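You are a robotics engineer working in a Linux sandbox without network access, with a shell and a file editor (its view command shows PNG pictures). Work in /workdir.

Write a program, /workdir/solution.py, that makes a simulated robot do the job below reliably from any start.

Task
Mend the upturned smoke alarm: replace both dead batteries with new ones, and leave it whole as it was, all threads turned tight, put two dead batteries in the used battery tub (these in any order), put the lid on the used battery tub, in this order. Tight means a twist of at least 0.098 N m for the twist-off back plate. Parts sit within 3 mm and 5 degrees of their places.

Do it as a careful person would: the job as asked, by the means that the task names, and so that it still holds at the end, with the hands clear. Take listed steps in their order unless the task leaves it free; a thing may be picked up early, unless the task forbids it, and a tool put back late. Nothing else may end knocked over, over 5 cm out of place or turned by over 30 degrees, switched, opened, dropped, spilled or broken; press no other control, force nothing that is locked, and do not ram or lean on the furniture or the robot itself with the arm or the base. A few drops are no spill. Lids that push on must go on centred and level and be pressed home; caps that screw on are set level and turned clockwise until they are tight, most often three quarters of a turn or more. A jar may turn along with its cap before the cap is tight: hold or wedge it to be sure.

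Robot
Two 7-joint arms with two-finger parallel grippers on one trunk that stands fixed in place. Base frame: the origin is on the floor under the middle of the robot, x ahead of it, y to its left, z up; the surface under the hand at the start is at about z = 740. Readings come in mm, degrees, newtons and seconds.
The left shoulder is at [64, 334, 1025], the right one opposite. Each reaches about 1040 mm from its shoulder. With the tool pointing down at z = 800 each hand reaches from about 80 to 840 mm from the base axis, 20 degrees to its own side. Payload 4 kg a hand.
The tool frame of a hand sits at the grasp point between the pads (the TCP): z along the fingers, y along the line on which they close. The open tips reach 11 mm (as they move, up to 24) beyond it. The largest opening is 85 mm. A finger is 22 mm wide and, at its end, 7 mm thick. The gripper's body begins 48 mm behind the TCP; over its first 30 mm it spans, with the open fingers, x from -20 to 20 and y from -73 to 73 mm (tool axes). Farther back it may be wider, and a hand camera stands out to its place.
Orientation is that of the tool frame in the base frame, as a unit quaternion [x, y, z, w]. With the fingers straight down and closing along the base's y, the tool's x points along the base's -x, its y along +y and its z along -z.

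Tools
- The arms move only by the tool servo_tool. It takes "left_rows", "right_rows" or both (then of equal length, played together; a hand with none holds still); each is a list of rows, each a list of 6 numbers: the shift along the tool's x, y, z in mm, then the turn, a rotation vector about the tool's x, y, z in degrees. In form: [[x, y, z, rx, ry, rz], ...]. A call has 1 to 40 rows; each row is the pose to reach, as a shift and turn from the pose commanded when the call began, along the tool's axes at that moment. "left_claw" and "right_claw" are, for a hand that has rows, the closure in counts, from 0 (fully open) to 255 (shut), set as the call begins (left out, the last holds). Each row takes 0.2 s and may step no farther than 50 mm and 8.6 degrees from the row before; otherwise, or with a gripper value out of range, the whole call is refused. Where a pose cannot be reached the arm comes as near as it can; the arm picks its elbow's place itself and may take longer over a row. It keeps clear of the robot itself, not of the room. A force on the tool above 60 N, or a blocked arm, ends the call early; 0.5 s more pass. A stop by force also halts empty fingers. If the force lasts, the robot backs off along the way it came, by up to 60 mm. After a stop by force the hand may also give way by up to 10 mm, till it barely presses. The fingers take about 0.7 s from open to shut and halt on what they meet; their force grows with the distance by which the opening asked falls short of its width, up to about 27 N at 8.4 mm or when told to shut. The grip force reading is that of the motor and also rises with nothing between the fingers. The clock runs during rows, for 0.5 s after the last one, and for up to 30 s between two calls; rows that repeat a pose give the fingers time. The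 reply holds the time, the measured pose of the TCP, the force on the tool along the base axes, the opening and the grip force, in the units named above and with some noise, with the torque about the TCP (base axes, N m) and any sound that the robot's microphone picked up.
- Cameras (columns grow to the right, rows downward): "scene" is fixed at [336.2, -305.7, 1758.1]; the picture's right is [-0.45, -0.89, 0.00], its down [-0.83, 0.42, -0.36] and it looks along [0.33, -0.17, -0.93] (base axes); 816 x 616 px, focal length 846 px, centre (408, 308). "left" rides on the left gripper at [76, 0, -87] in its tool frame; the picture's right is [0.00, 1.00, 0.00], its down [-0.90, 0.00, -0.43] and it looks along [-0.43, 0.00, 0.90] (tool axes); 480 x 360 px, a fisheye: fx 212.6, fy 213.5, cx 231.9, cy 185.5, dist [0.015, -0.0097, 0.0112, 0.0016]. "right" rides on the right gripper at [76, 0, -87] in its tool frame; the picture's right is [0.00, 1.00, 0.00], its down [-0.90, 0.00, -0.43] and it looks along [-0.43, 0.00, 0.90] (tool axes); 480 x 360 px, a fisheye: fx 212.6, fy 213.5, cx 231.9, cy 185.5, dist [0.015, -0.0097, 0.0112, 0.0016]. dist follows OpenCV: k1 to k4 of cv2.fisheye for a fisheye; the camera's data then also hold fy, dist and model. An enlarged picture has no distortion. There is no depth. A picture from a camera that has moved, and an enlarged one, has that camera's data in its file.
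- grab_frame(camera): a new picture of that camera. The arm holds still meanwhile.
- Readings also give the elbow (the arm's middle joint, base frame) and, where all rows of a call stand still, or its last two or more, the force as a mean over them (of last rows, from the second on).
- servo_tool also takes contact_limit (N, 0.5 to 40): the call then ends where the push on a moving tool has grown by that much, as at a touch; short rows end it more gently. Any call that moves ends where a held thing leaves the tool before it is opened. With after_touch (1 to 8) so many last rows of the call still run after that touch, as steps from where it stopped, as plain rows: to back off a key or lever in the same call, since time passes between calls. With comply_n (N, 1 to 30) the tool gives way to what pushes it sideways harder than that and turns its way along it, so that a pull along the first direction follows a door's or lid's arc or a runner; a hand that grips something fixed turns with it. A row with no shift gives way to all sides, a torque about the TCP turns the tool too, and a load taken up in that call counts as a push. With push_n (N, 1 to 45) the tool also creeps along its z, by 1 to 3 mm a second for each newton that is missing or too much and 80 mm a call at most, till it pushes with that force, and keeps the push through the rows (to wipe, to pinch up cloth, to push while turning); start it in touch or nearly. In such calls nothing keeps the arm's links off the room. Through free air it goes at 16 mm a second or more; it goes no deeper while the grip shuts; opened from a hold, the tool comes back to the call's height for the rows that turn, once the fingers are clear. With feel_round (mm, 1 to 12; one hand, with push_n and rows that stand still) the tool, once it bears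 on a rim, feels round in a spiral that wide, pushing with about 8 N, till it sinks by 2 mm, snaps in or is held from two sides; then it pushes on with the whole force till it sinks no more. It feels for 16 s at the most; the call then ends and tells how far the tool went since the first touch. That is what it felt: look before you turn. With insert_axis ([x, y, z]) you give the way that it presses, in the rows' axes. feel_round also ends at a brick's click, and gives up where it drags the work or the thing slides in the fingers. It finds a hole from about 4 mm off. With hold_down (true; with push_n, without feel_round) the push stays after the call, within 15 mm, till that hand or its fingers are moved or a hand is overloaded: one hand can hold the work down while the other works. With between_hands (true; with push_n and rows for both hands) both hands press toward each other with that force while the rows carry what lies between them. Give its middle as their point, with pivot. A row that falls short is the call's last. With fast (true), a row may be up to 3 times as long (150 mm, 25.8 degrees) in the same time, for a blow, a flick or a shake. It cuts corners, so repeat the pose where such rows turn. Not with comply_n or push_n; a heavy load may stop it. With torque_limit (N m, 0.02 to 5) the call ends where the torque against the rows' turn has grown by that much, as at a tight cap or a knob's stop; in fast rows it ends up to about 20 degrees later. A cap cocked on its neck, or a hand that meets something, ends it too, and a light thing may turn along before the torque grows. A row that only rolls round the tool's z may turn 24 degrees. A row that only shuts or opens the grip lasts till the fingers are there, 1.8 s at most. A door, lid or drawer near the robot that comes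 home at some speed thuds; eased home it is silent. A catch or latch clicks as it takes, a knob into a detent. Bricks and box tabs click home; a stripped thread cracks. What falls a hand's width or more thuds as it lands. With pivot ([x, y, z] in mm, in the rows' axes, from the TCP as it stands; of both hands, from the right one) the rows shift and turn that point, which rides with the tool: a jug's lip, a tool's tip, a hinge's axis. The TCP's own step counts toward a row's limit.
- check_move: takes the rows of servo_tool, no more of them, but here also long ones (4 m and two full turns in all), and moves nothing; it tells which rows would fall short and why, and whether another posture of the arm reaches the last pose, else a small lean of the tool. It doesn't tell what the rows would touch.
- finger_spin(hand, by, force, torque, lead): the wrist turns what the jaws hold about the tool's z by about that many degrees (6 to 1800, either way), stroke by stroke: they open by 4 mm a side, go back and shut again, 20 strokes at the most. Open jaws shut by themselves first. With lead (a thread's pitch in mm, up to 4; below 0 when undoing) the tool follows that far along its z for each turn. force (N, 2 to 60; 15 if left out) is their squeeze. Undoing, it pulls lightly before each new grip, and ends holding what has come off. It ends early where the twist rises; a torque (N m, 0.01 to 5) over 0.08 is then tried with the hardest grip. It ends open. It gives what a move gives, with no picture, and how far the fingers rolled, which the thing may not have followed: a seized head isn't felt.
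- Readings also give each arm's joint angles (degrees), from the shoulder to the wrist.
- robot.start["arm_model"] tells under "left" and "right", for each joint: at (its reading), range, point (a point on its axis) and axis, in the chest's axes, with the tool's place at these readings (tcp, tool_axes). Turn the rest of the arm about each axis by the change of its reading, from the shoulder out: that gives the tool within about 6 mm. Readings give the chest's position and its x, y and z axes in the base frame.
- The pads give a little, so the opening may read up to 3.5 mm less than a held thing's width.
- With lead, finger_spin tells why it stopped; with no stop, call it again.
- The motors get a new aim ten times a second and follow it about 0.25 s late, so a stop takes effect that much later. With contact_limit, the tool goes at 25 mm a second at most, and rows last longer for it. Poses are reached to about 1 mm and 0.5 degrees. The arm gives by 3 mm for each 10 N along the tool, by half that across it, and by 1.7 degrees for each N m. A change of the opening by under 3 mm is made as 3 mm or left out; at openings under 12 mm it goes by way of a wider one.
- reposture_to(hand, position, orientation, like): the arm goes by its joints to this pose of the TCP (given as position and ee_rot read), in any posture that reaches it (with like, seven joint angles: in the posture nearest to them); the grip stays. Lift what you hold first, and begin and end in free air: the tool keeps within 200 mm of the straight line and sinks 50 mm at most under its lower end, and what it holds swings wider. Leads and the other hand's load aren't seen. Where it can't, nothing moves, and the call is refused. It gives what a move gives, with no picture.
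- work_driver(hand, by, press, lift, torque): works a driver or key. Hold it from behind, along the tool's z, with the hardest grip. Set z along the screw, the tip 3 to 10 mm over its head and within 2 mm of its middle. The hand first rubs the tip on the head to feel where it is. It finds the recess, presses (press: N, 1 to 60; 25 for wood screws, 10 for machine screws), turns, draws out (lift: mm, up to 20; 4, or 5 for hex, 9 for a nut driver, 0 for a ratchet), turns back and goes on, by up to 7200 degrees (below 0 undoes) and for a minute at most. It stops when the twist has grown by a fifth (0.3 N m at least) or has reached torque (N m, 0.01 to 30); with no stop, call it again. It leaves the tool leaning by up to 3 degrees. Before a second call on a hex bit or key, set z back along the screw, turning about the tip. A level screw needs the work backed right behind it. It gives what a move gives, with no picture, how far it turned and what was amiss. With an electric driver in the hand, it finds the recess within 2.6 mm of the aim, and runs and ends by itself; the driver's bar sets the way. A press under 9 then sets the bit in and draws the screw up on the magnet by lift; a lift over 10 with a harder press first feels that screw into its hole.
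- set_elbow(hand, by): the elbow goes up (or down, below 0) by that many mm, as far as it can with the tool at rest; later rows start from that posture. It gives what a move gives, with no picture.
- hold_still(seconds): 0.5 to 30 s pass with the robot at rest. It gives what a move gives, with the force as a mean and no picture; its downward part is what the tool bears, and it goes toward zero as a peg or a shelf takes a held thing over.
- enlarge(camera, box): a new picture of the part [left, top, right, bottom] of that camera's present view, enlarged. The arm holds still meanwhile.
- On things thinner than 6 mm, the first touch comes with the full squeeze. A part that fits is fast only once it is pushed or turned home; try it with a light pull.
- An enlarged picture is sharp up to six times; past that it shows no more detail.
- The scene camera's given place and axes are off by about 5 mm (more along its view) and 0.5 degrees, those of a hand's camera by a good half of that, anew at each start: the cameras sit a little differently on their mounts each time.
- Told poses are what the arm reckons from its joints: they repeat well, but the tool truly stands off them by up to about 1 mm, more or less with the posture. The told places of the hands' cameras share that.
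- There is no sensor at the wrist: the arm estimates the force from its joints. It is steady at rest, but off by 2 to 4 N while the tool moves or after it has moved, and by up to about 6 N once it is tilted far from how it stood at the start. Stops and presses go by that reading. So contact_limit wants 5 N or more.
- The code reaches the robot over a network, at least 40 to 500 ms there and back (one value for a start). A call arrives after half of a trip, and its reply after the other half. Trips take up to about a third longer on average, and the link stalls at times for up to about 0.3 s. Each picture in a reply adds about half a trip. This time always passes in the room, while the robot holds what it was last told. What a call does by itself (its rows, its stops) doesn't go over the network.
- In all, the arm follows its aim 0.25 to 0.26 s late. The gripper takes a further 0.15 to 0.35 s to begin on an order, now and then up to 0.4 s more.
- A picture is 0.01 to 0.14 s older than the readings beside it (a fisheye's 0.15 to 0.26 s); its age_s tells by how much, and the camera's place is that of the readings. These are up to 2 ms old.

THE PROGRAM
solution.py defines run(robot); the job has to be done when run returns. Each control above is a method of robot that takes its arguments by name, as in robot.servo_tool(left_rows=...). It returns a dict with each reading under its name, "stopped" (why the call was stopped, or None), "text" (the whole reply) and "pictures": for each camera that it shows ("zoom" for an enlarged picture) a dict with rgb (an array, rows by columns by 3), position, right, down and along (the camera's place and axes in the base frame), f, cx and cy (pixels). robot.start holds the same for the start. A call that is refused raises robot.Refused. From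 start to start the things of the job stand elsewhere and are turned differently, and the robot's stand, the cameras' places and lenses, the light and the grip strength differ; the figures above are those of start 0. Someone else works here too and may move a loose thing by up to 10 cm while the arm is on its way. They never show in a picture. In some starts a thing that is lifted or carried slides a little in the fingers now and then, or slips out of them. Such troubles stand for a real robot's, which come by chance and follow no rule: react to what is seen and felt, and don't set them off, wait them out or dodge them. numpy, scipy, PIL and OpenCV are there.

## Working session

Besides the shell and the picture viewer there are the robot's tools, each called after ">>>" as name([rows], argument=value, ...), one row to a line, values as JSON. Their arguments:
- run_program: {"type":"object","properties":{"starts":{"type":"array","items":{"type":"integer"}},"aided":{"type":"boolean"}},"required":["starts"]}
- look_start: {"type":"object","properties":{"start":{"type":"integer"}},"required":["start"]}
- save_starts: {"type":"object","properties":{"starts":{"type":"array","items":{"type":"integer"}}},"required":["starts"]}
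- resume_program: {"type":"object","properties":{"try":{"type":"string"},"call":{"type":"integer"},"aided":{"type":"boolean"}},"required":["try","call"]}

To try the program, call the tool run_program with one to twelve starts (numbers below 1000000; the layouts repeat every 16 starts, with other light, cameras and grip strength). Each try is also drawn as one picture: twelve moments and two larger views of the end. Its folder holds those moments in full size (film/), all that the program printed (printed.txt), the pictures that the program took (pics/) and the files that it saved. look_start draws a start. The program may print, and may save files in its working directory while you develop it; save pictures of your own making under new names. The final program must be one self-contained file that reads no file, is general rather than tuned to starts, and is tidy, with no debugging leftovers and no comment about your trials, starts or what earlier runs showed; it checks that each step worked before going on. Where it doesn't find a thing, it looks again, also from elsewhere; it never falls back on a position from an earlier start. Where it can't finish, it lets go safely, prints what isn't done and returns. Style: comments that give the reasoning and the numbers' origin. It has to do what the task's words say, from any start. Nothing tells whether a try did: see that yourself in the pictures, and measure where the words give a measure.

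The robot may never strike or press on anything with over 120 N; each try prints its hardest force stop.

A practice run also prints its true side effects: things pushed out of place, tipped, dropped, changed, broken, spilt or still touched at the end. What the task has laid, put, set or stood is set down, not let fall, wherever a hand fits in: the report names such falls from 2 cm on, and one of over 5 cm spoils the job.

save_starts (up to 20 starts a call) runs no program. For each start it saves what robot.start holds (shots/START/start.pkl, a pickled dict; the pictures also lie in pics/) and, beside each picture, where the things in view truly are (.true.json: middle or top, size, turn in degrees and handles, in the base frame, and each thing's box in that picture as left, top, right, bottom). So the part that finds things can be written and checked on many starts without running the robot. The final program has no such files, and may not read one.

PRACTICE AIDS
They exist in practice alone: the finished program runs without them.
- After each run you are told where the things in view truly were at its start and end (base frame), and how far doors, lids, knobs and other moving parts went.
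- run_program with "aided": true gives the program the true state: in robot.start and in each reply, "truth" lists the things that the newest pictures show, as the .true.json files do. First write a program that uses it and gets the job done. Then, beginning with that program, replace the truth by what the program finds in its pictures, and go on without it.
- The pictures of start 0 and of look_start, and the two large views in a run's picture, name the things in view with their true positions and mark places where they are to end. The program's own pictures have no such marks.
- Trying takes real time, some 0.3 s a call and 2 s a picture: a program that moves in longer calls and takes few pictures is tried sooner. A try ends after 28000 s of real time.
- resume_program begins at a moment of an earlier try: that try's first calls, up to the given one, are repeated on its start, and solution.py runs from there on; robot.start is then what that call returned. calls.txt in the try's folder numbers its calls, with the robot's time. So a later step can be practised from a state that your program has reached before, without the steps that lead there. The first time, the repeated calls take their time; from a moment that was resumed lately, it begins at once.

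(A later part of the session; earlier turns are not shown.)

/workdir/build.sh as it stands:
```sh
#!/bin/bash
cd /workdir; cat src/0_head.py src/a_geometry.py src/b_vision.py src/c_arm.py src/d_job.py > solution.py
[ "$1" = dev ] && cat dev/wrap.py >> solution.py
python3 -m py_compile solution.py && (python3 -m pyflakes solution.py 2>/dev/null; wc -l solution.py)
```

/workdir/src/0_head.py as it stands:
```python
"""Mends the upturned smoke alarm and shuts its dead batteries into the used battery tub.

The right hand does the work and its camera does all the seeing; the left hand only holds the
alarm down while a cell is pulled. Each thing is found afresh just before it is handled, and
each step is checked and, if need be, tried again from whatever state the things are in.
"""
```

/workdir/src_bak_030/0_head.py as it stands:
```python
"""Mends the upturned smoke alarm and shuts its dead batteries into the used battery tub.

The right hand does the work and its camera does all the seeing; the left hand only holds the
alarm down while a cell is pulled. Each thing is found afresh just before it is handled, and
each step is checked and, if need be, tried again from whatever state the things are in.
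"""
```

```bash
cd /workdir; cat src/b_vision.py; cat dev/wrap.py; cat drops.sh
```

```text
# ---------------------------------------------------------------------------- shapes
# A shape is a set of edge points, each a row of place, normal and tangent. The normal points
# to the side where the shape's tint is stronger. Tints are weights on log R, G and B, so an
# edge's contrast depends neither on the brightness nor on the camera's colour cast.
# All sizes are the things' own, measured in pictures rectified to their planes.

GREY = (0.3, 0.5, 0.2)
RED = (1.0, -1.0, 0.0)
BLUE = (0.0, -1.0, 1.0)
GREEN = (0.0, 1.0, -1.0)
PURPLE = (0.5, -1.0, 0.5)
BROWN = (1.0, 0.0, -1.0)


def outline(half_x, half_y, corner, sign, centre=(0, 0, 0), gap=2.0):
    """Edge points round a rectangle with round corners; sign 1 is stronger outside."""
    rows = []
    for quarter in range(4):
        R = turn(90 * quarter * UP)
        a, b = (half_x, half_y) if quarter % 2 == 0 else (half_y, half_x)
        straight, arc = 2 * (b - corner), corner * np.pi / 2
        for s in spread(straight, gap):
            rows.append([R @ [a, s, 0], R[:, 0], R[:, 1]])
        for s in spread(arc, gap):
            A = turn((45 + 90 * s / arc) * UP)
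            rows.append([R @ ([a - corner, b - corner, 0] + corner * A[:, 0]), R @ A[:, 0], R @ A[:, 1]])
    rows = np.array(rows)
    rows[:, 0] += centre
    rows[:, 1] *= sign
    return rows


def spread(length, gap):
    """Evenly spaced places along a stretch of that length, about its middle."""
    count = int(round(length / gap))
    return (np.arange(count) - (count - 1) / 2) * length / max(count, 1)


def arcs(radius, half_angle, sign, gap=2.5):
    """Edge points on two opposite arcs about the x axis."""
    angles = spread(2 * half_angle, np.degrees(gap / radius))
    frames = [turn((a + end) * UP) for end in (0, 180) for a in angles]
    return np.array([[radius * A[:, 0], sign * A[:, 0], A[:, 1]] for A in frames])


class Shape:
    """A thing as the camera knows it, with x along its length."""

    tint = GREY
    hues = None  # range of its hue in degrees (0 is red, 90 blue); None for a colourless thing
    core = (38, 19)  # half sizes of the part whose colour is tested
    sure = 0.6  # a search score that other things on the table don't reach
    faint = False  # it may show lighter or darker than its ground
    floors = (0, 13, 26, 38, 51)  # heights of what it may lie on, from the table to the alarm
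    tilt = (8, 8)  # how far its tilt may be off after the search, in degrees about x and y
    level = 3  # a measured tilt under this lies within the measurement's error of level

    def __init__(self, name, radius, rest, points=None):
        """radius bounds it; rest is the height of its origin over what it lies on."""
        self.name, self.radius, self.rest, self.points = name, radius, rest, points

    def edges(self, eye):
        return self.points

    def sketch(self):
        """The edges by which it is searched for."""
        return self.edges(1e4 * UP)

    def front(self, view, pose):
        """A measure that is larger for the true pose than for the half-turned one."""
        return 0.0


class Plate(Shape):
    """z = 0 on its top face: the middle hole, two oval holes and the two bayonet slots."""

    def __init__(self):
        ovals = [outline(4.25, 2.05, 2.05, 1, (x, 0, 0), 1.5) for x in (-27.0, 27.0)]
        super().__init__("back plate", 47, 5.0, np.concatenate(
            ovals + [outline(10.65, 10.65, 10.65, 1, gap=1.5), arcs(38.5, 18, -1), arcs(43.5, 18, 1)]))

    def front(self, view, pose):
        """The ripple of the words OPEN and LOCK, which stand along its +y side."""
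        line = view.sample(GREY, patch(pose, (-19, 19), (18, 20.5), grain=0.3)).mean(axis=1)
        return np.std(gaussian_filter1d(line, 1) - gaussian_filter1d(line, 8))


class Deck(Shape):
    """The open alarm, z = 0 on the two red and two dark squares by its bays; and its rim."""

    sure, floors, tilt = 0.56, (0,), (0, 0)

    def __init__(self):
        squares = [outline(3.95, 4.45, 0, 1, (x, y, 0), 1.5) for x in (-32.2, 32.2) for y in (-14.6, 14.6)]
        self.rim = Shape("rim", 52, 0, np.concatenate([outline(49.9, 49.9, 49.9, -1, (0, 0, 2.7), 6.0),
                                                       outline(47.7, 47.7, 47.7, 1, (0, 0, 2.7), 6.0)]))
        super().__init__("open alarm", 52, 50.6, np.concatenate(squares + [self.rim.points]))

    def sketch(self):
        """The squares are too fine to search by: the rim, and the cross of cell well and finger channel."""
        well, channel = outline(26.2, 21.8, 0, 1), outline(12.4, 35.0, 0, 1)
        return np.concatenate([well[np.abs(well[:, 0, 0]) > 12.4], channel[np.abs(channel[:, 0, 1]) > 21.8],
                               outline(51.0, 51.0, 51.0, -1, gap=4.0)])

    def front(self, view, pose):
        """The red plus marks lie toward +x."""
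        return np.nanmean(view.sample(RED, patch(pose, (28, 36), (-19, 19))))


class Tub(Shape):
    """z = 0 on the clear tub's rim, which shows as a bright band."""

    sure, faint, floors, tilt = 0.88, True, (0,), (0, 0)

    def __init__(self):
        super().__init__("tub", 52, 35.2, np.concatenate([outline(44.85, 25.85, 9.0, -1),
                                                          outline(42.45, 23.3, 6.5, 1, gap=4.0)]))

    def sketch(self):
        return outline(43.7, 24.6, 7.5, 1)


class Lid(Shape):
    """z = 0 on its top: the outline and the white label."""

    tint, hues, core, sure = GREEN, (-125, -75), (45, 27), 0.45

    def __init__(self):
        super().__init__("lid", 56, 11.0, outline(48.2, 29.1, 2.7, -1, gap=3.0))
        self.label = outline(29.9, 10.1, 0, 1, gap=3.0)

    def edges(self, eye):
        """The outline runs along the foot of each side that faces the eye."""
        rows = self.points.copy()
        rows[np.sum((rows[:, 0] - eye) * rows[:, 1], axis=1) > 0, 0, 2] -= self.rest
        return np.concatenate([rows, self.label])


class Cell(Shape):
    """An AA cell, its sleeve 49 by 13.8 mm, the origin on its axis."""

    core, sure, tilt, level = (21, 4), 0.45, (0, 6), 7

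    def __init__(self, name, tint, hues):
        super().__init__(name, 27, 7.0)
        self.tint, self.hues = tint, hues

    def edges(self, eye):
        """Its two flanks, and the eye's side of its rounded ends."""
        along = np.array([1.0, 0.0, 0.0])
        toward = unit(eye * [0, 1, 1])
        across = np.cross(toward, along)
        rows = []
        for side in (-1, 1):
            for s in spread(45, 2.5):
                rows.append([s * along + side * 6.9 * across, -side * across, along])
            for a in np.radians(spread(100, 12)):
                out = np.cos(a) * toward + np.sin(a) * across
                rows.append([side * 24.5 * along + 6.0 * out, -side * along, np.cross(along, out)])
        return np.array(rows)

    def front(self, view, pose):
        """The light band marks the plus end, toward +x."""
        return np.nanmedian(view.sample((1, 0, 0), patch(pose, (14, 22), (-4, 4), 5)))


PLATE, DECK, TUB, LID = Plate(), Deck(), Tub(), Lid()
NEW_CELL = Cell("new battery", PURPLE, (35, 100))
DEAD_CELL = Cell("dead battery", BROWN, (-70, -5))


# ---------------------------------------------------------------------------- seeing

def camera_pose(picture):
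    return Pose(picture["position"], np.c_[picture["right"], picture["down"], picture["along"]])


class View:
    """One enlarged picture of the right hand's camera, with the hand's pose at that moment.

    mount is the camera's error on its mount (shift, then turn, in the hand's axes) and cast the
    table's log colour. All views share these two arrays, which are filled in as they are learnt.
    """

    def __init__(self, picture, hand, mount, cast):
        self.log = np.log(np.asarray(picture["rgb"], np.float32) + 12)  # 12 calms the dark's grain
        self.f = picture["f"]
        self.middle = np.array([picture["cx"], picture["cy"]]) - 0.5
        self.told, self.hand, self.mount, self.cast = camera_pose(picture), hand, mount, cast

    def camera(self, mount=None):
        mount = self.mount if mount is None else mount
        return self.told.moved(self.hand.R @ mount[:3], self.hand.R @ mount[3:])

    def project(self, points, mount=None):
        q = self.camera(mount).inverse().at(points)
        return self.middle + self.f * q[..., :2] / np.maximum(q[..., 2:], 1.0)

    def sample(self, tint, points):
        """The tint at a grid of places in the room; NaN outside the picture."""
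        pixels = self.project(points).astype(np.float32)
        return cv2.remap(self.log @ np.float32(tint), pixels, None, cv2.INTER_LINEAR, borderValue=np.nan)

    def share(self, hues, pose, half_sizes):
        """The share of a rectangle whose hue lies in that range."""
        points = patch(pose, *[(-half, half) for half in half_sizes])
        red, blue = (np.nan_to_num(self.sample(tint, points) - self.cast @ tint) for tint in (RED, BLUE))
        hue = np.degrees(np.arctan2(blue, red))
        # White plastic stays within 0.1 of the table's colour; the palest colours are 0.2 off.
        return float(np.mean((np.hypot(red, blue) > 0.15) & (hue >= hues[0]) & (hue <= hues[1])))

    def shows(self, shape, pose):
        """Whether the colour at pose suits the shape. A colourless one must just not be the green lid."""
        if shape.hues is None:
            return self.share(LID.hues, pose, shape.core) < 0.4
        return self.share(shape.hues, pose, shape.core) > 0.55

    def slopes(self, tint, plane, half, grain):
        """Tint gradient per mm on a square of plane, half cells to each side; axis 0 is x, axis 1 is y."""
        span = (-half * grain, half * grain)
        tints = self.sample(tint, patch(plane, span, span, grain=grain / 2))
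        smooth = cv2.GaussianBlur(tints, (0, 0), 1.6)[::2, ::2]
        return np.nan_to_num(np.stack(np.gradient(smooth, grain), axis=-1))

    def plain(self, centre, radius, limit):
        """Whether the table is bare that far round centre: no fine detail stronger than limit."""
        span = (-radius, radius)
        grey = self.sample(GREY, patch(Pose(centre), span, span, grain=1.0))
        detail = np.nan_to_num(cv2.GaussianBlur(grey, (0, 0), 0.8) - cv2.GaussianBlur(grey, (0, 0), 2.0))
        disc = np.hypot(*np.mgrid[-radius:radius + 1, -radius:radius + 1]) <= radius
        return np.sum(disc & (np.abs(detail) > limit)) < 20


def doubled(vectors):
    """Level vectors with their angle doubled, so that opposite ones become equal."""
    x, y = vectors[..., 0], vectors[..., 1]
    return np.stack([x * x - y * y, 2 * x * y], axis=-1)


Hit = namedtuple("Hit", "score pose")


def search(view, shape, plane, radius, grain=1.0, count=1):
    """The best hits of shape in a plane, within radius of its origin.

    The score, 0 to 1, is the mean agreement of the picture's edge directions with the shape's.
    """
    border = int(shape.radius / grain) + 3
    half = int(radius / grain) + border
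    slopes = view.slopes(shape.tint, plane, half, grain)
    code, soft = np.asarray, 0.02  # a soft shadow counts for little, a real edge fully
    if shape.faint:
        code, soft = doubled, 0.005 ** 2
        slopes = cv2.GaussianBlur(doubled(slopes), (0, 0), 1.5 / grain)
    field = (slopes / (np.linalg.norm(slopes, axis=-1, keepdims=True) + soft)).astype(np.float32)
    edges = shape.sketch()
    best = np.full((2 * (half - border) + 1,) * 2, -1.0)
    best_yaw = np.zeros_like(best)
    for yaw in np.arange(0, 180, np.degrees(2.2 * grain / shape.radius)):
        R = turn(yaw * UP)[:2, :2]
        cells = np.round(edges[:, 0, :2] @ R.T / grain).astype(int) + border
        stencil = np.zeros((2 * border + 1,) * 2 + (2,), np.float32)
        np.add.at(stencil, (cells[:, 0], cells[:, 1]), code(edges[:, 1, :2] @ R.T) / len(edges))
        score = cv2.matchTemplate(field, stencil, cv2.TM_CCORR)
        best_yaw[score > best] = yaw
        best = np.maximum(best, score)
    found = []
    for _ in range(count):
        i, j = np.unravel_index(np.argmax(best), best.shape)
        offset = grain * np.array([i - half + border, j - half + border, 0])
        found.append(Hit(float(best[i, j]), plane * flat(offset, best_yaw[i, j])))
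        cv2.circle(best, (int(j), int(i)), int(12 / grain), -1.0, -1)
    return found


def climb(view, shape, hit):
    """Tilts a hit's plane, or shifts it along the line of sight, for as long as the score grows."""
    for _ in range(8):
        pose = hit.pose
        planes = [plane for step in (-7, 7) for plane in (pose.moved(step * unit(view.camera().p - pose.p)),
                                                          pose.moved(twist=step * pose.R[:, 0]),
                                                          pose.moved(twist=step * pose.R[:, 1]))]
        best = max((search(view, shape, plane, 4, 1.3)[0] for plane in planes), key=lambda hit: hit.score)
        if best.score <= hit.score:
            break
        hit = best
    return hit


def measure_edges(view, shape, pose, reach):
    """Looks across each edge point, reach mm to both sides, for the picture's own edge.

    Gives the shape's points, the pixels found, the direction across the edge (scaled to mm per
    pixel), and how far to trust each.
    """
    eye = view.camera().p
    edges = shape.edges(pose.inverse().at(eye))
    place, normal, tangent = pose.at(edges[:, 0]), edges[:, 1] @ pose.R.T, edges[:, 2] @ pose.R.T
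    pixel = np.linalg.norm(pose.p - eye) / view.f
    steps = np.arange(-reach - 1.0, reach + 1.01, 0.1)
    lines = place[:, None] + normal[:, None] * steps[:, None]
    profile = np.mean([view.sample(shape.tint, lines + s * tangent[:, None]) for s in (-0.5, 0, 0.5)], axis=0)
    slope = np.nan_to_num(gaussian_filter1d(profile, max(0.3, pixel) / 0.1, axis=1, order=1)) / 0.1
    peak = np.argmax(slope * np.exp(-0.5 * (steps / reach) ** 2), axis=1)
    rows = np.arange(len(peak))
    for _ in range(4):  # the weighting only chose the peak; climb to its true top
        peak = np.clip(peak, 1, len(steps) - 2)
        peak += np.argmax([slope[rows, peak + d] for d in (-1, 0, 1)], axis=0) - 1
    strength = np.where(np.abs(steps[peak]) <= reach, np.maximum(slope[rows, peak], 0), 0)
    run = unit(view.project(place + 0.1 * tangent) - view.project(place))
    across = np.stack([run[:, 1], -run[:, 0]], axis=1) * pixel
    return edges[:, 0], view.project(lines[rows, peak]), across, strength ** 2 / (strength ** 2 + 0.03 ** 2)


def fit(views, shape, pose, slack, reaches=(3.0, 1.5, 0.8), mount_slack=None):
    """Fits the pose to the edges in all views; gives it and the share of edges that agree.

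    slack is how far the pose may be off: mm along and degrees about its own axes. With
    mount_slack the camera's mount is fitted too.
    """
    scale = np.r_[slack, np.zeros(6) if mount_slack is None else mount_slack]
    mount, mount_before = views[0].mount, views[0].mount.copy()
    free = scale > 0
    x = np.zeros(free.sum())

    def unpack(x):
        change = np.zeros(12)
        change[free] = x * scale[free]
        return pose * Pose(change[:3], turn(change[3:6])), mount_before + change[6:]

    def misses(x):
        now, now_mount = unpack(x)
        return np.concatenate([np.sum((view.project(now.at(points), now_mount) - pixels) * across, axis=1)
                               for view, (points, pixels, across, _) in zip(views, seen)])

    for reach in reaches:
        seen = [measure_edges(view, shape, unpack(x)[0], reach) for view in views]
        trust = np.concatenate([s[3] for s in seen])
        for _ in range(2):  # reweighting makes stray edges count for little
            weight = np.sqrt(trust / (1 + (misses(x) / (0.3 * reach)) ** 2)) / 0.5
            x = least_squares(lambda x: np.r_[weight * misses(x), x], x, method="lm").x
        mount[:] = unpack(x)[1]
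    return unpack(x)[0], float(np.mean(trust * (np.abs(misses(x)) < 0.5)))


def triangulate(above, views, shape, pose, heights):
    """Like fit, for a pose found in the view from above that may lie at any of these heights."""
    line = pose.p - above.camera().p
    pose = max((pose.moved(line * (z - pose.p[2]) / line[2]) for z in heights),
               key=lambda plane: sum(search(view, shape, plane, 1)[0].score for view in views))
    pose = pose.at_place(search(views[-1], shape, pose, 8)[0].pose.p)
    return fit([above] + views, shape, pose, [3, 3, 3, *shape.tilt, 3], (3.0, 3.0, 1.5, 0.8))




# ======================================================================== DEV ONLY
import pickle as _pk, time as _tm, traceback as _tb
np.set_printoptions(suppress=True, precision=1, linewidth=220)
_L = open('log.txt', 'w'); _S = dict(truth=[], n=0, views=[], t0=_tm.time())
def _log(*a): print(*a, file=_L, flush=True)
def _P(p): return '%s y%.1f l%s' % (p.p, p.yaw, p.lean[:2]) if isinstance(p, Pose) else ('%.2f' % p if isinstance(p, float) else ('' if isinstance(p, View) else (p.name if isinstance(p, Shape) else ('(' + ' '.join(_P(x) for x in p) + ')' if isinstance(p, tuple) else ('' if callable(p) else str(p))))))
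_N = {'back plate': 'twist-off', 'open alarm': 'upturned', 'rim': 'upturned', 'tub': 'used battery tub', 'lid': 'green tub lid', 'new battery': 'fresh', 'dead battery': 'dead batt'}
def _T(shape, pose):
    c = [t for t in _S['truth'] or [] if _N[shape.name] in t['name'] and 'centre' in t]
    if not c: return ''
    t = min(c, key=lambda t: np.linalg.norm(pose.p - t['centre']))
    return ' TRUE d=%s dy=%.1f tilt %s' % (pose.p - t['centre'], wrap(pose.yaw - t['yaw']), t['tilt'])
class _R:
    def __init__(s, r): s.r = r; s.start = r.start; s.Refused = r.Refused
    def __getattr__(s, n):
        def f(**k):
            r = getattr(s.r, n)(**k); _S['n'] += 1
            if n == "grab_frame": pass
            elif n == "enlarge": _S['truth'] = r.get('truth'); _S['pic'] = r['pictures']['zoom']
            else:
                h = 'left' if 'left_rows' in k else 'right'
                o = {a: b for a, b in k.items() if 'rows' not in a}
                _log('      #%d t%.0f %s' % (_S['n'], r['clock'], h[0]), np.array(r[h + '_position']), 'y%.1f' % Pose([0, 0, 0], Rotation.from_quat(r[h + '_ee_rot']).as_matrix() @ FLIP).yaw, 'F', np.array(r[h + '_ft_force']), 'Tz', r[h + '_ft_torque'][2], 'op', r[h + '_opening'], o or '', (r['stopped'] or '')[17:70], ' '.join(l for l in r['text'].splitlines() if 'heard' in l))
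            return r
        return f
def _wrap(owner, name):
    g = getattr(owner, name)
    def f(self, *a, **k):
        _log('>', name, *[_P(x) for x in a])
        try: r = g(self, *a, **k)
        except Trouble as e: _log('< ', name, 'TROUBLE', e); raise
        if r is not None: _log('< ', name, _P(r))
        if name in ('see_load', 'grip'): _log('   held', _P(self.held), _T(self.load, self.right.pose * self.held))
        if name == 'measure_up': _log('   table', round(self.eye.table, 2), 'mount', np.round(self.eye.mount, 2).tolist())
        return r
    setattr(owner, name, f)
for _n in 'measure_up take_plate_off undo_plate plate_is_off bin_dead_cell count_binned fill_bay bay_is_filled close_alarm press_cells seat_plate lock_plate alarm_is_closed lay_down_here close_tub tub_is_closed grip see_load lower press put_down lay_aside hold_alarm take_cell withdraw fetch nudge carry'.split(): _wrap(Job, _n)
for _n in 'survey inspect locate free_spot'.split(): _wrap(Eye, _n)
_wrap(Arm, 'feel')
_fit = fit
def fit(views, shape, pose, *a, **k):
    r = _fit(views, shape, pose, *a, **k); _log('    fit', shape.name, len(views), _P(r[0]), 'q%.2f' % r[1], _T(shape, r[0])); return r
_look = Eye.look
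def _lk(self, *a):
    v = _look(self, *a); p = _S['pic']; i = len(_S['views'])
    _S['views'].append(dict(p, rgb=cv2.imencode('.jpg', np.ascontiguousarray(p['rgb'][:, :, ::-1]), [1, 97, cv2.IMWRITE_JPEG_SAMPLING_FACTOR, cv2.IMWRITE_JPEG_SAMPLING_FACTOR_444])[1], tcp=v.hand.p, R=v.hand.R, mount=v.mount, cast=v.cast, truth=_S['truth']))
    _log('      #%d view %d' % (_S['n'], i)); return v
Eye.look = _lk
_share = View.share
def _sh(self, hues, pose, half):
    r = _share(self, hues, pose, half)
    if half == (42, 11.5): _log('    area', round(r * 84 * 23))
    return r
View.share = _sh
_run = run
def run(robot):
    try: _run(_R(robot))
    except Exception: _log(_tb.format_exc()); print(_tb.format_exc()[-600:])
    finally:
        _pk.dump(_S['views'], open('views.pkl', 'wb')); _log('END calls', _S['n'], 'views', len(_S['views']), 'real', round(_tm.time() - _S['t0']))
#!/bin/bash
cd /workdir; ./build.sh dev
echo "SUBJECTS = [('plate', 'twist-off')] * $1 + [('lid', 'green tub lid')] * $2" >> solution.py
cat dev/drops.py >> solution.py; python3 -m py_compile solution.py
```

```bash
cd /workdir; for s in 94 97; do echo == $s; ls runs/038_start$s; cat runs/038_start$s/printed.txt | cut -c1-200 | head -60; done
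```

```text
== 94
calls.txt
film
film.png
log.txt
pics
printed.txt
solution.py
views.pkl
side DROPPED green tub lid 40 (745, 180) -> True 25 (745, 180)
side DROPPED green tub lid 49 (745, 0) -> True 25 (745, 0)
DROPPED green tub lid 42 (763, 40) -> True 83 (745, 0)
DROPPED green tub lid 43 (745, 180) -> True 25 (745, 180)
side DROPPED green tub lid 72 (745, 180) -> True 25 (745, 180)
DROPPED green tub lid 54 (776, 171) While trying to recover: the pictures of the lid don't agree
While trying to recover: the lid is nowhere to be seen
While trying to recover: the lid is nowhere to be seen
While trying to recover: the pictures of the lid don't agree
While trying to recover: the lid is nowhere to be seen
While trying to recover: the pictures of the lid don't agree
While trying to recover: the pictures of the lid don't agree
-> False 186 (776, 171)
== 97
calls.txt
film
film.png
log.txt
pics
printed.txt
solution.py
views.pkl
DROPPED green tub lid 36 (745, 180) -> True 25 (745, 180)
DROPPED green tub lid 36 (781, 180) -> True 24 (745, 180)
side DROPPED green tub lid 74 (745, 180) While trying to recover: it slipped out of the fingers
-> True 54 (745, 180)
DROPPED green tub lid 54 (766, 154) -> True 51 None
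DROPPED green tub lid 36 (781, 180) -> True 23 (745, 180)
DROPPED green tub lid 55 (769, 150) -> True 56 (745, 180)
```

```bash
cd /workdir; cat dev/drops.py; grep -n -A12 "nudge" runs/038_start9[47]/log.txt | cut -c1-220 | head -80
```

```text
# ======================================================================== DEV ONLY: drop statistics
def _truth(job, name, near):
    job.eye.travel(job.right.aim.at_height(job.eye.clear + 60), 85)
    job.eye.look(near.at_height(750).p, 150)
    t = [t for t in _S['truth'] if name in t['name']]
    return t[0] if t else None
def _run(robot):
    import os
    rng = np.random.default_rng(int.from_bytes(os.urandom(4), 'little'))
    job = Job(robot); steps = job.steps()
    for s in steps[:2]: job.insist(*s)
    for shape, name in SUBJECTS:
        shape = dict(plate=PLATE, lid=LID)[shape]
        try:
            job.fetch(shape); here = job.right.pose * job.held
            if shape is PLATE:
                other = job.locked; r = rng.uniform(42, 105); yaw = here.yaw; z = job.eye.table + 72.5
            else:
                other = job.eye.sight(TUB)[1]; here = job.right.pose * job.held; r = rng.uniform(25, 80); yaw = here.yaw; z = here.p[2]
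            way = unit((here.p - other.p) * [1, 1, 0])
            if shape is LID and rng.random() < 0.4:
                way = turn(rng.uniform(-90, 90) * UP) @ way; print('side', end=' ')
            job.carry(flat(other.p + r * way, yaw).at_height(z))
            job.right.width = 0; job.right.play([job.right.aim], GRIPS[shape].width + 5); job.right.play([job.right.aim] * 3)
            near = job.right.pose * job.held
            job.withdraw()
            t = _truth(job, name, near)
            _log('DROPPED', name, round(r), t and (t['centre'], t['tilt']))
            print('DROPPED', name, round(r), t and (round(t['centre'][2]), t['tilt']), end=' ')
            def again():
                if not job.holding: job.fetch(shape)
                job.lay_aside()
            job.bad_spots = []
            n = _S['n']; done = []
            ok = job.insist('recover', lambda: (again(), done.append(1)), lambda: bool(done))
            t = _truth(job, name, job.eye.last[shape])
            print('->', ok, _S['n'] - n, t and (round(t['centre'][2]), t['tilt']))
            if not ok: break
        except Trouble as e:
            print('TROUBLE', e); job.withdraw()
    job.finish()
runs/038_start94/log.txt:315:> nudge lid [ 519.5 -123.5  766.4] y-118.7 l[-19.1 -34.6]
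runs/038_start94/log.txt-316-      #171 t346 r [ 485.4 -185.4  850.2] y151.2 F [ 0.5 -0.4 -0.5] Tz -0.05 op 0.0 {'right_claw': 255}  
runs/038_start94/log.txt-317-      #172 t350 r [ 485.2 -186.   775. ] y151.0 F [-0.2 -0.6  0.2] Tz 0.05 op 0.0 {'contact_limit': 10}  
runs/038_start94/log.txt-318-      #173 t353 r [ 511.5 -137.4  775.4] y151.0 F [ 1.2 -0.6 -0.3] Tz -0.07 op 0.0 {'contact_limit': 12}  
runs/038_start94/log.txt-319-> locate lid 72.00
runs/038_start94/log.txt-320-> inspect lid [541.2 -84.1 766.4] y-118.7 l[0. 0.] 
runs/038_start94/log.txt-321-      #174 t355 r [ 511.2 -137.6  849.5] y151.0 F [ 0.1 -0.7  0.2] Tz 0.04 op 0.0   
runs/038_start94/log.txt-322-      #175 t358 r [ 498.5 -229.1  849.2] y-118.6 F [-0.4 -0.3  1.2] Tz -0.05 op 45.6 {'right_claw': 120}  
runs/038_start94/log.txt-323-      #176 view 49
runs/038_start94/log.txt-324-> inspect lid [626.2 -84.1 766.4] y-118.7 l[0. 0.] 
runs/038_start94/log.txt-325-      #177 t364 r [ 583.5 -228.5  850. ] y-118.6 F [-0.6 -0.3  0.3] Tz -0.09 op 45.6 {'right_claw': 120}  
runs/038_start94/log.txt-326-      #178 view 50
runs/038_start94/log.txt-327-> inspect lid [583.7 -10.5 766.4] y-118.7 l[0. 0.] 
--
runs/038_start94/log.txt:355:> nudge lid [541.1 -84.  766.7] y-122.5 l[-20.3 -33.5]
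runs/038_start94/log.txt-356-      #195 t435 r [ 502.6 -143.7  849.6] y147.8 F [-0.2 -1.9  0.9] Tz 0.05 op 0.0 {'right_claw': 255}  
runs/038_start94/log.txt-357-      #196 t439 r [ 502.9 -144.2  775.7] y148.0 F [-0.5  0.   0.4] Tz 0.05 op 0.0 {'contact_limit': 10}  
runs/038_start94/log.txt-358-      #197 t442 r [531.8 -99.4 779.1] y147.8 F [-0.1  0.1  2.4] Tz 0.05 op 0.0 {'contact_limit': 12}  (right hand): the force on the tool changed by as mu 
runs/038_start94/log.txt-359-> locate lid 72.00
runs/038_start94/log.txt-360-> inspect lid [565.  -45.9 766.7] y-122.5 l[0. 0.] 
runs/038_start94/log.txt-361-      #198 t444 r [ 531.5 -100.   848.9] y147.7 F [ 0.6 -0.4  0.9] Tz 0.08 op 0.0   
runs/038_start94/log.txt-362-      #199 t447 r [ 516.7 -226.1  850. ] y-122.5 F [-0.4 -0.6  0.6] Tz 0.04 op 44.8 {'right_claw': 120}  
runs/038_start94/log.txt-363-      #200 view 58
runs/038_start94/log.txt-364-      #201 t459 r [571.5 -71.9 849.5] y81.0 F [ 1.  -0.8  0.3] Tz -0.01 op 44.8 {'right_claw': 120}  
runs/038_start94/log.txt-365-      #202 t460 r [574.2 -63.8 849.2] y73.4 F [ 0.1 -0.5  0.6] Tz 0.05 op 44.8 {'right_claw': 120}  
runs/038_start94/log.txt-366-      #203 view 59
runs/038_start94/log.txt-367-<  inspect ( [546.5 -63.7 763.5] y-108.3 l[ -4.1 -13.4])
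--
runs/038_start97/log.txt:309:> nudge lid [ 532.9 -185.4  750.6] y64.3 l[0. 0.]
runs/038_start97/log.txt-310-      #166 t319 r [ 534.7 -186.1  849.7] y64.7 F [-0.6 -0.1 -1. ] Tz 0.05 op 71.6   
runs/038_start97/log.txt-311-      #167 t322 r [ 501.8 -248.9  849.8] y154.5 F [0.2 0.5 0.7] Tz 0.0 op 0.0 {'right_claw': 255}  
runs/038_start97/log.txt-312-      #168 t327 r [ 501.7 -249.   765.6] y154.3 F [0.2 0.3 0.1] Tz 0.24 op 0.0 {'contact_limit': 10}  
runs/038_start97/log.txt-313-      #169 t330 r [ 525.8 -200.2  766.6] y154.2 F [-1.  -2.7  2. ] Tz -0.01 op 0.0 {'contact_limit': 12}  
runs/038_start97/log.txt-314-> locate lid 72.00
runs/038_start97/log.txt-315-> inspect lid [ 552.4 -144.8  750.6] y64.3 l[0. 0.] 
runs/038_start97/log.txt-316-      #170 t332 r [ 526.  -200.   850.3] y154.2 F [-1.9  1.3 -1.1] Tz -0.01 op 0.0   
runs/038_start97/log.txt-317-      #171 t335 r [591.6 -69.  849.9] y64.3 F [-0.8  1.3  0.2] Tz -0.02 op 44.6 {'right_claw': 120}  
runs/038_start97/log.txt-318-      #172 view 44
runs/038_start97/log.txt-319-<  inspect ( [ 542.  -142.2  750.7] y79.0 l[0. 0.])
runs/038_start97/log.txt-320-    fit lid 1 [ 541.7 -142.2  750.7] y77.8 l[0. 0.] q0.53  TRUE d=[ 0.7 -1.2  5.7] dy=-0.2 tilt 180
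runs/038_start97/log.txt-321-      #173 t343 r [ 541.5 -141.9  849.2] y77.7 F [0.8 1.3 0. ] Tz 0.02 op 72.0 {'right_claw': 40}  
```

View /workdir/runs/038_start97/film.png

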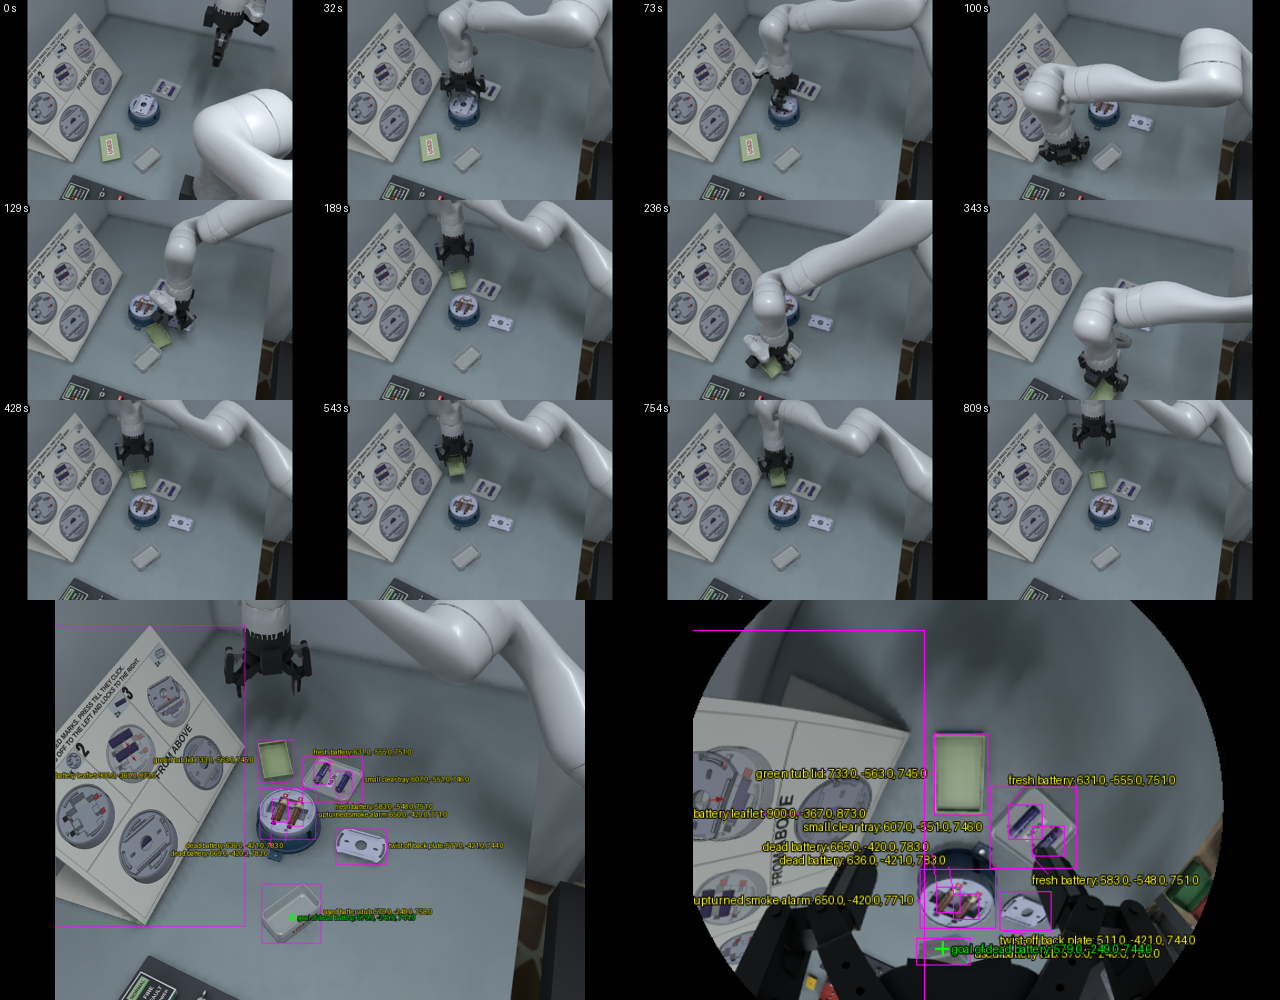

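```bash
cd /workdir; ./build.sh dev; cat dev/sum.sh
```

```text
1361 solution.py
#!/bin/bash
for d in /workdir/runs/$1_start*; do echo "== $(basename $d) $(tail -n1 $d/log.txt)"; grep -h "TROUBLE\|Traceback\|Error" $d/log.txt | sort | uniq -c | cut -c1-140; grep -c "> survey" $d/log.txt | tr '\n' ' '; grep -c "> inspect" $d/log.txt | tr '\n' ' '; grep "<  lower" $d/log.txt | awk '{printf "%s ",$3}'; grep "table" $d/log.txt | cut -c1-16; done
```

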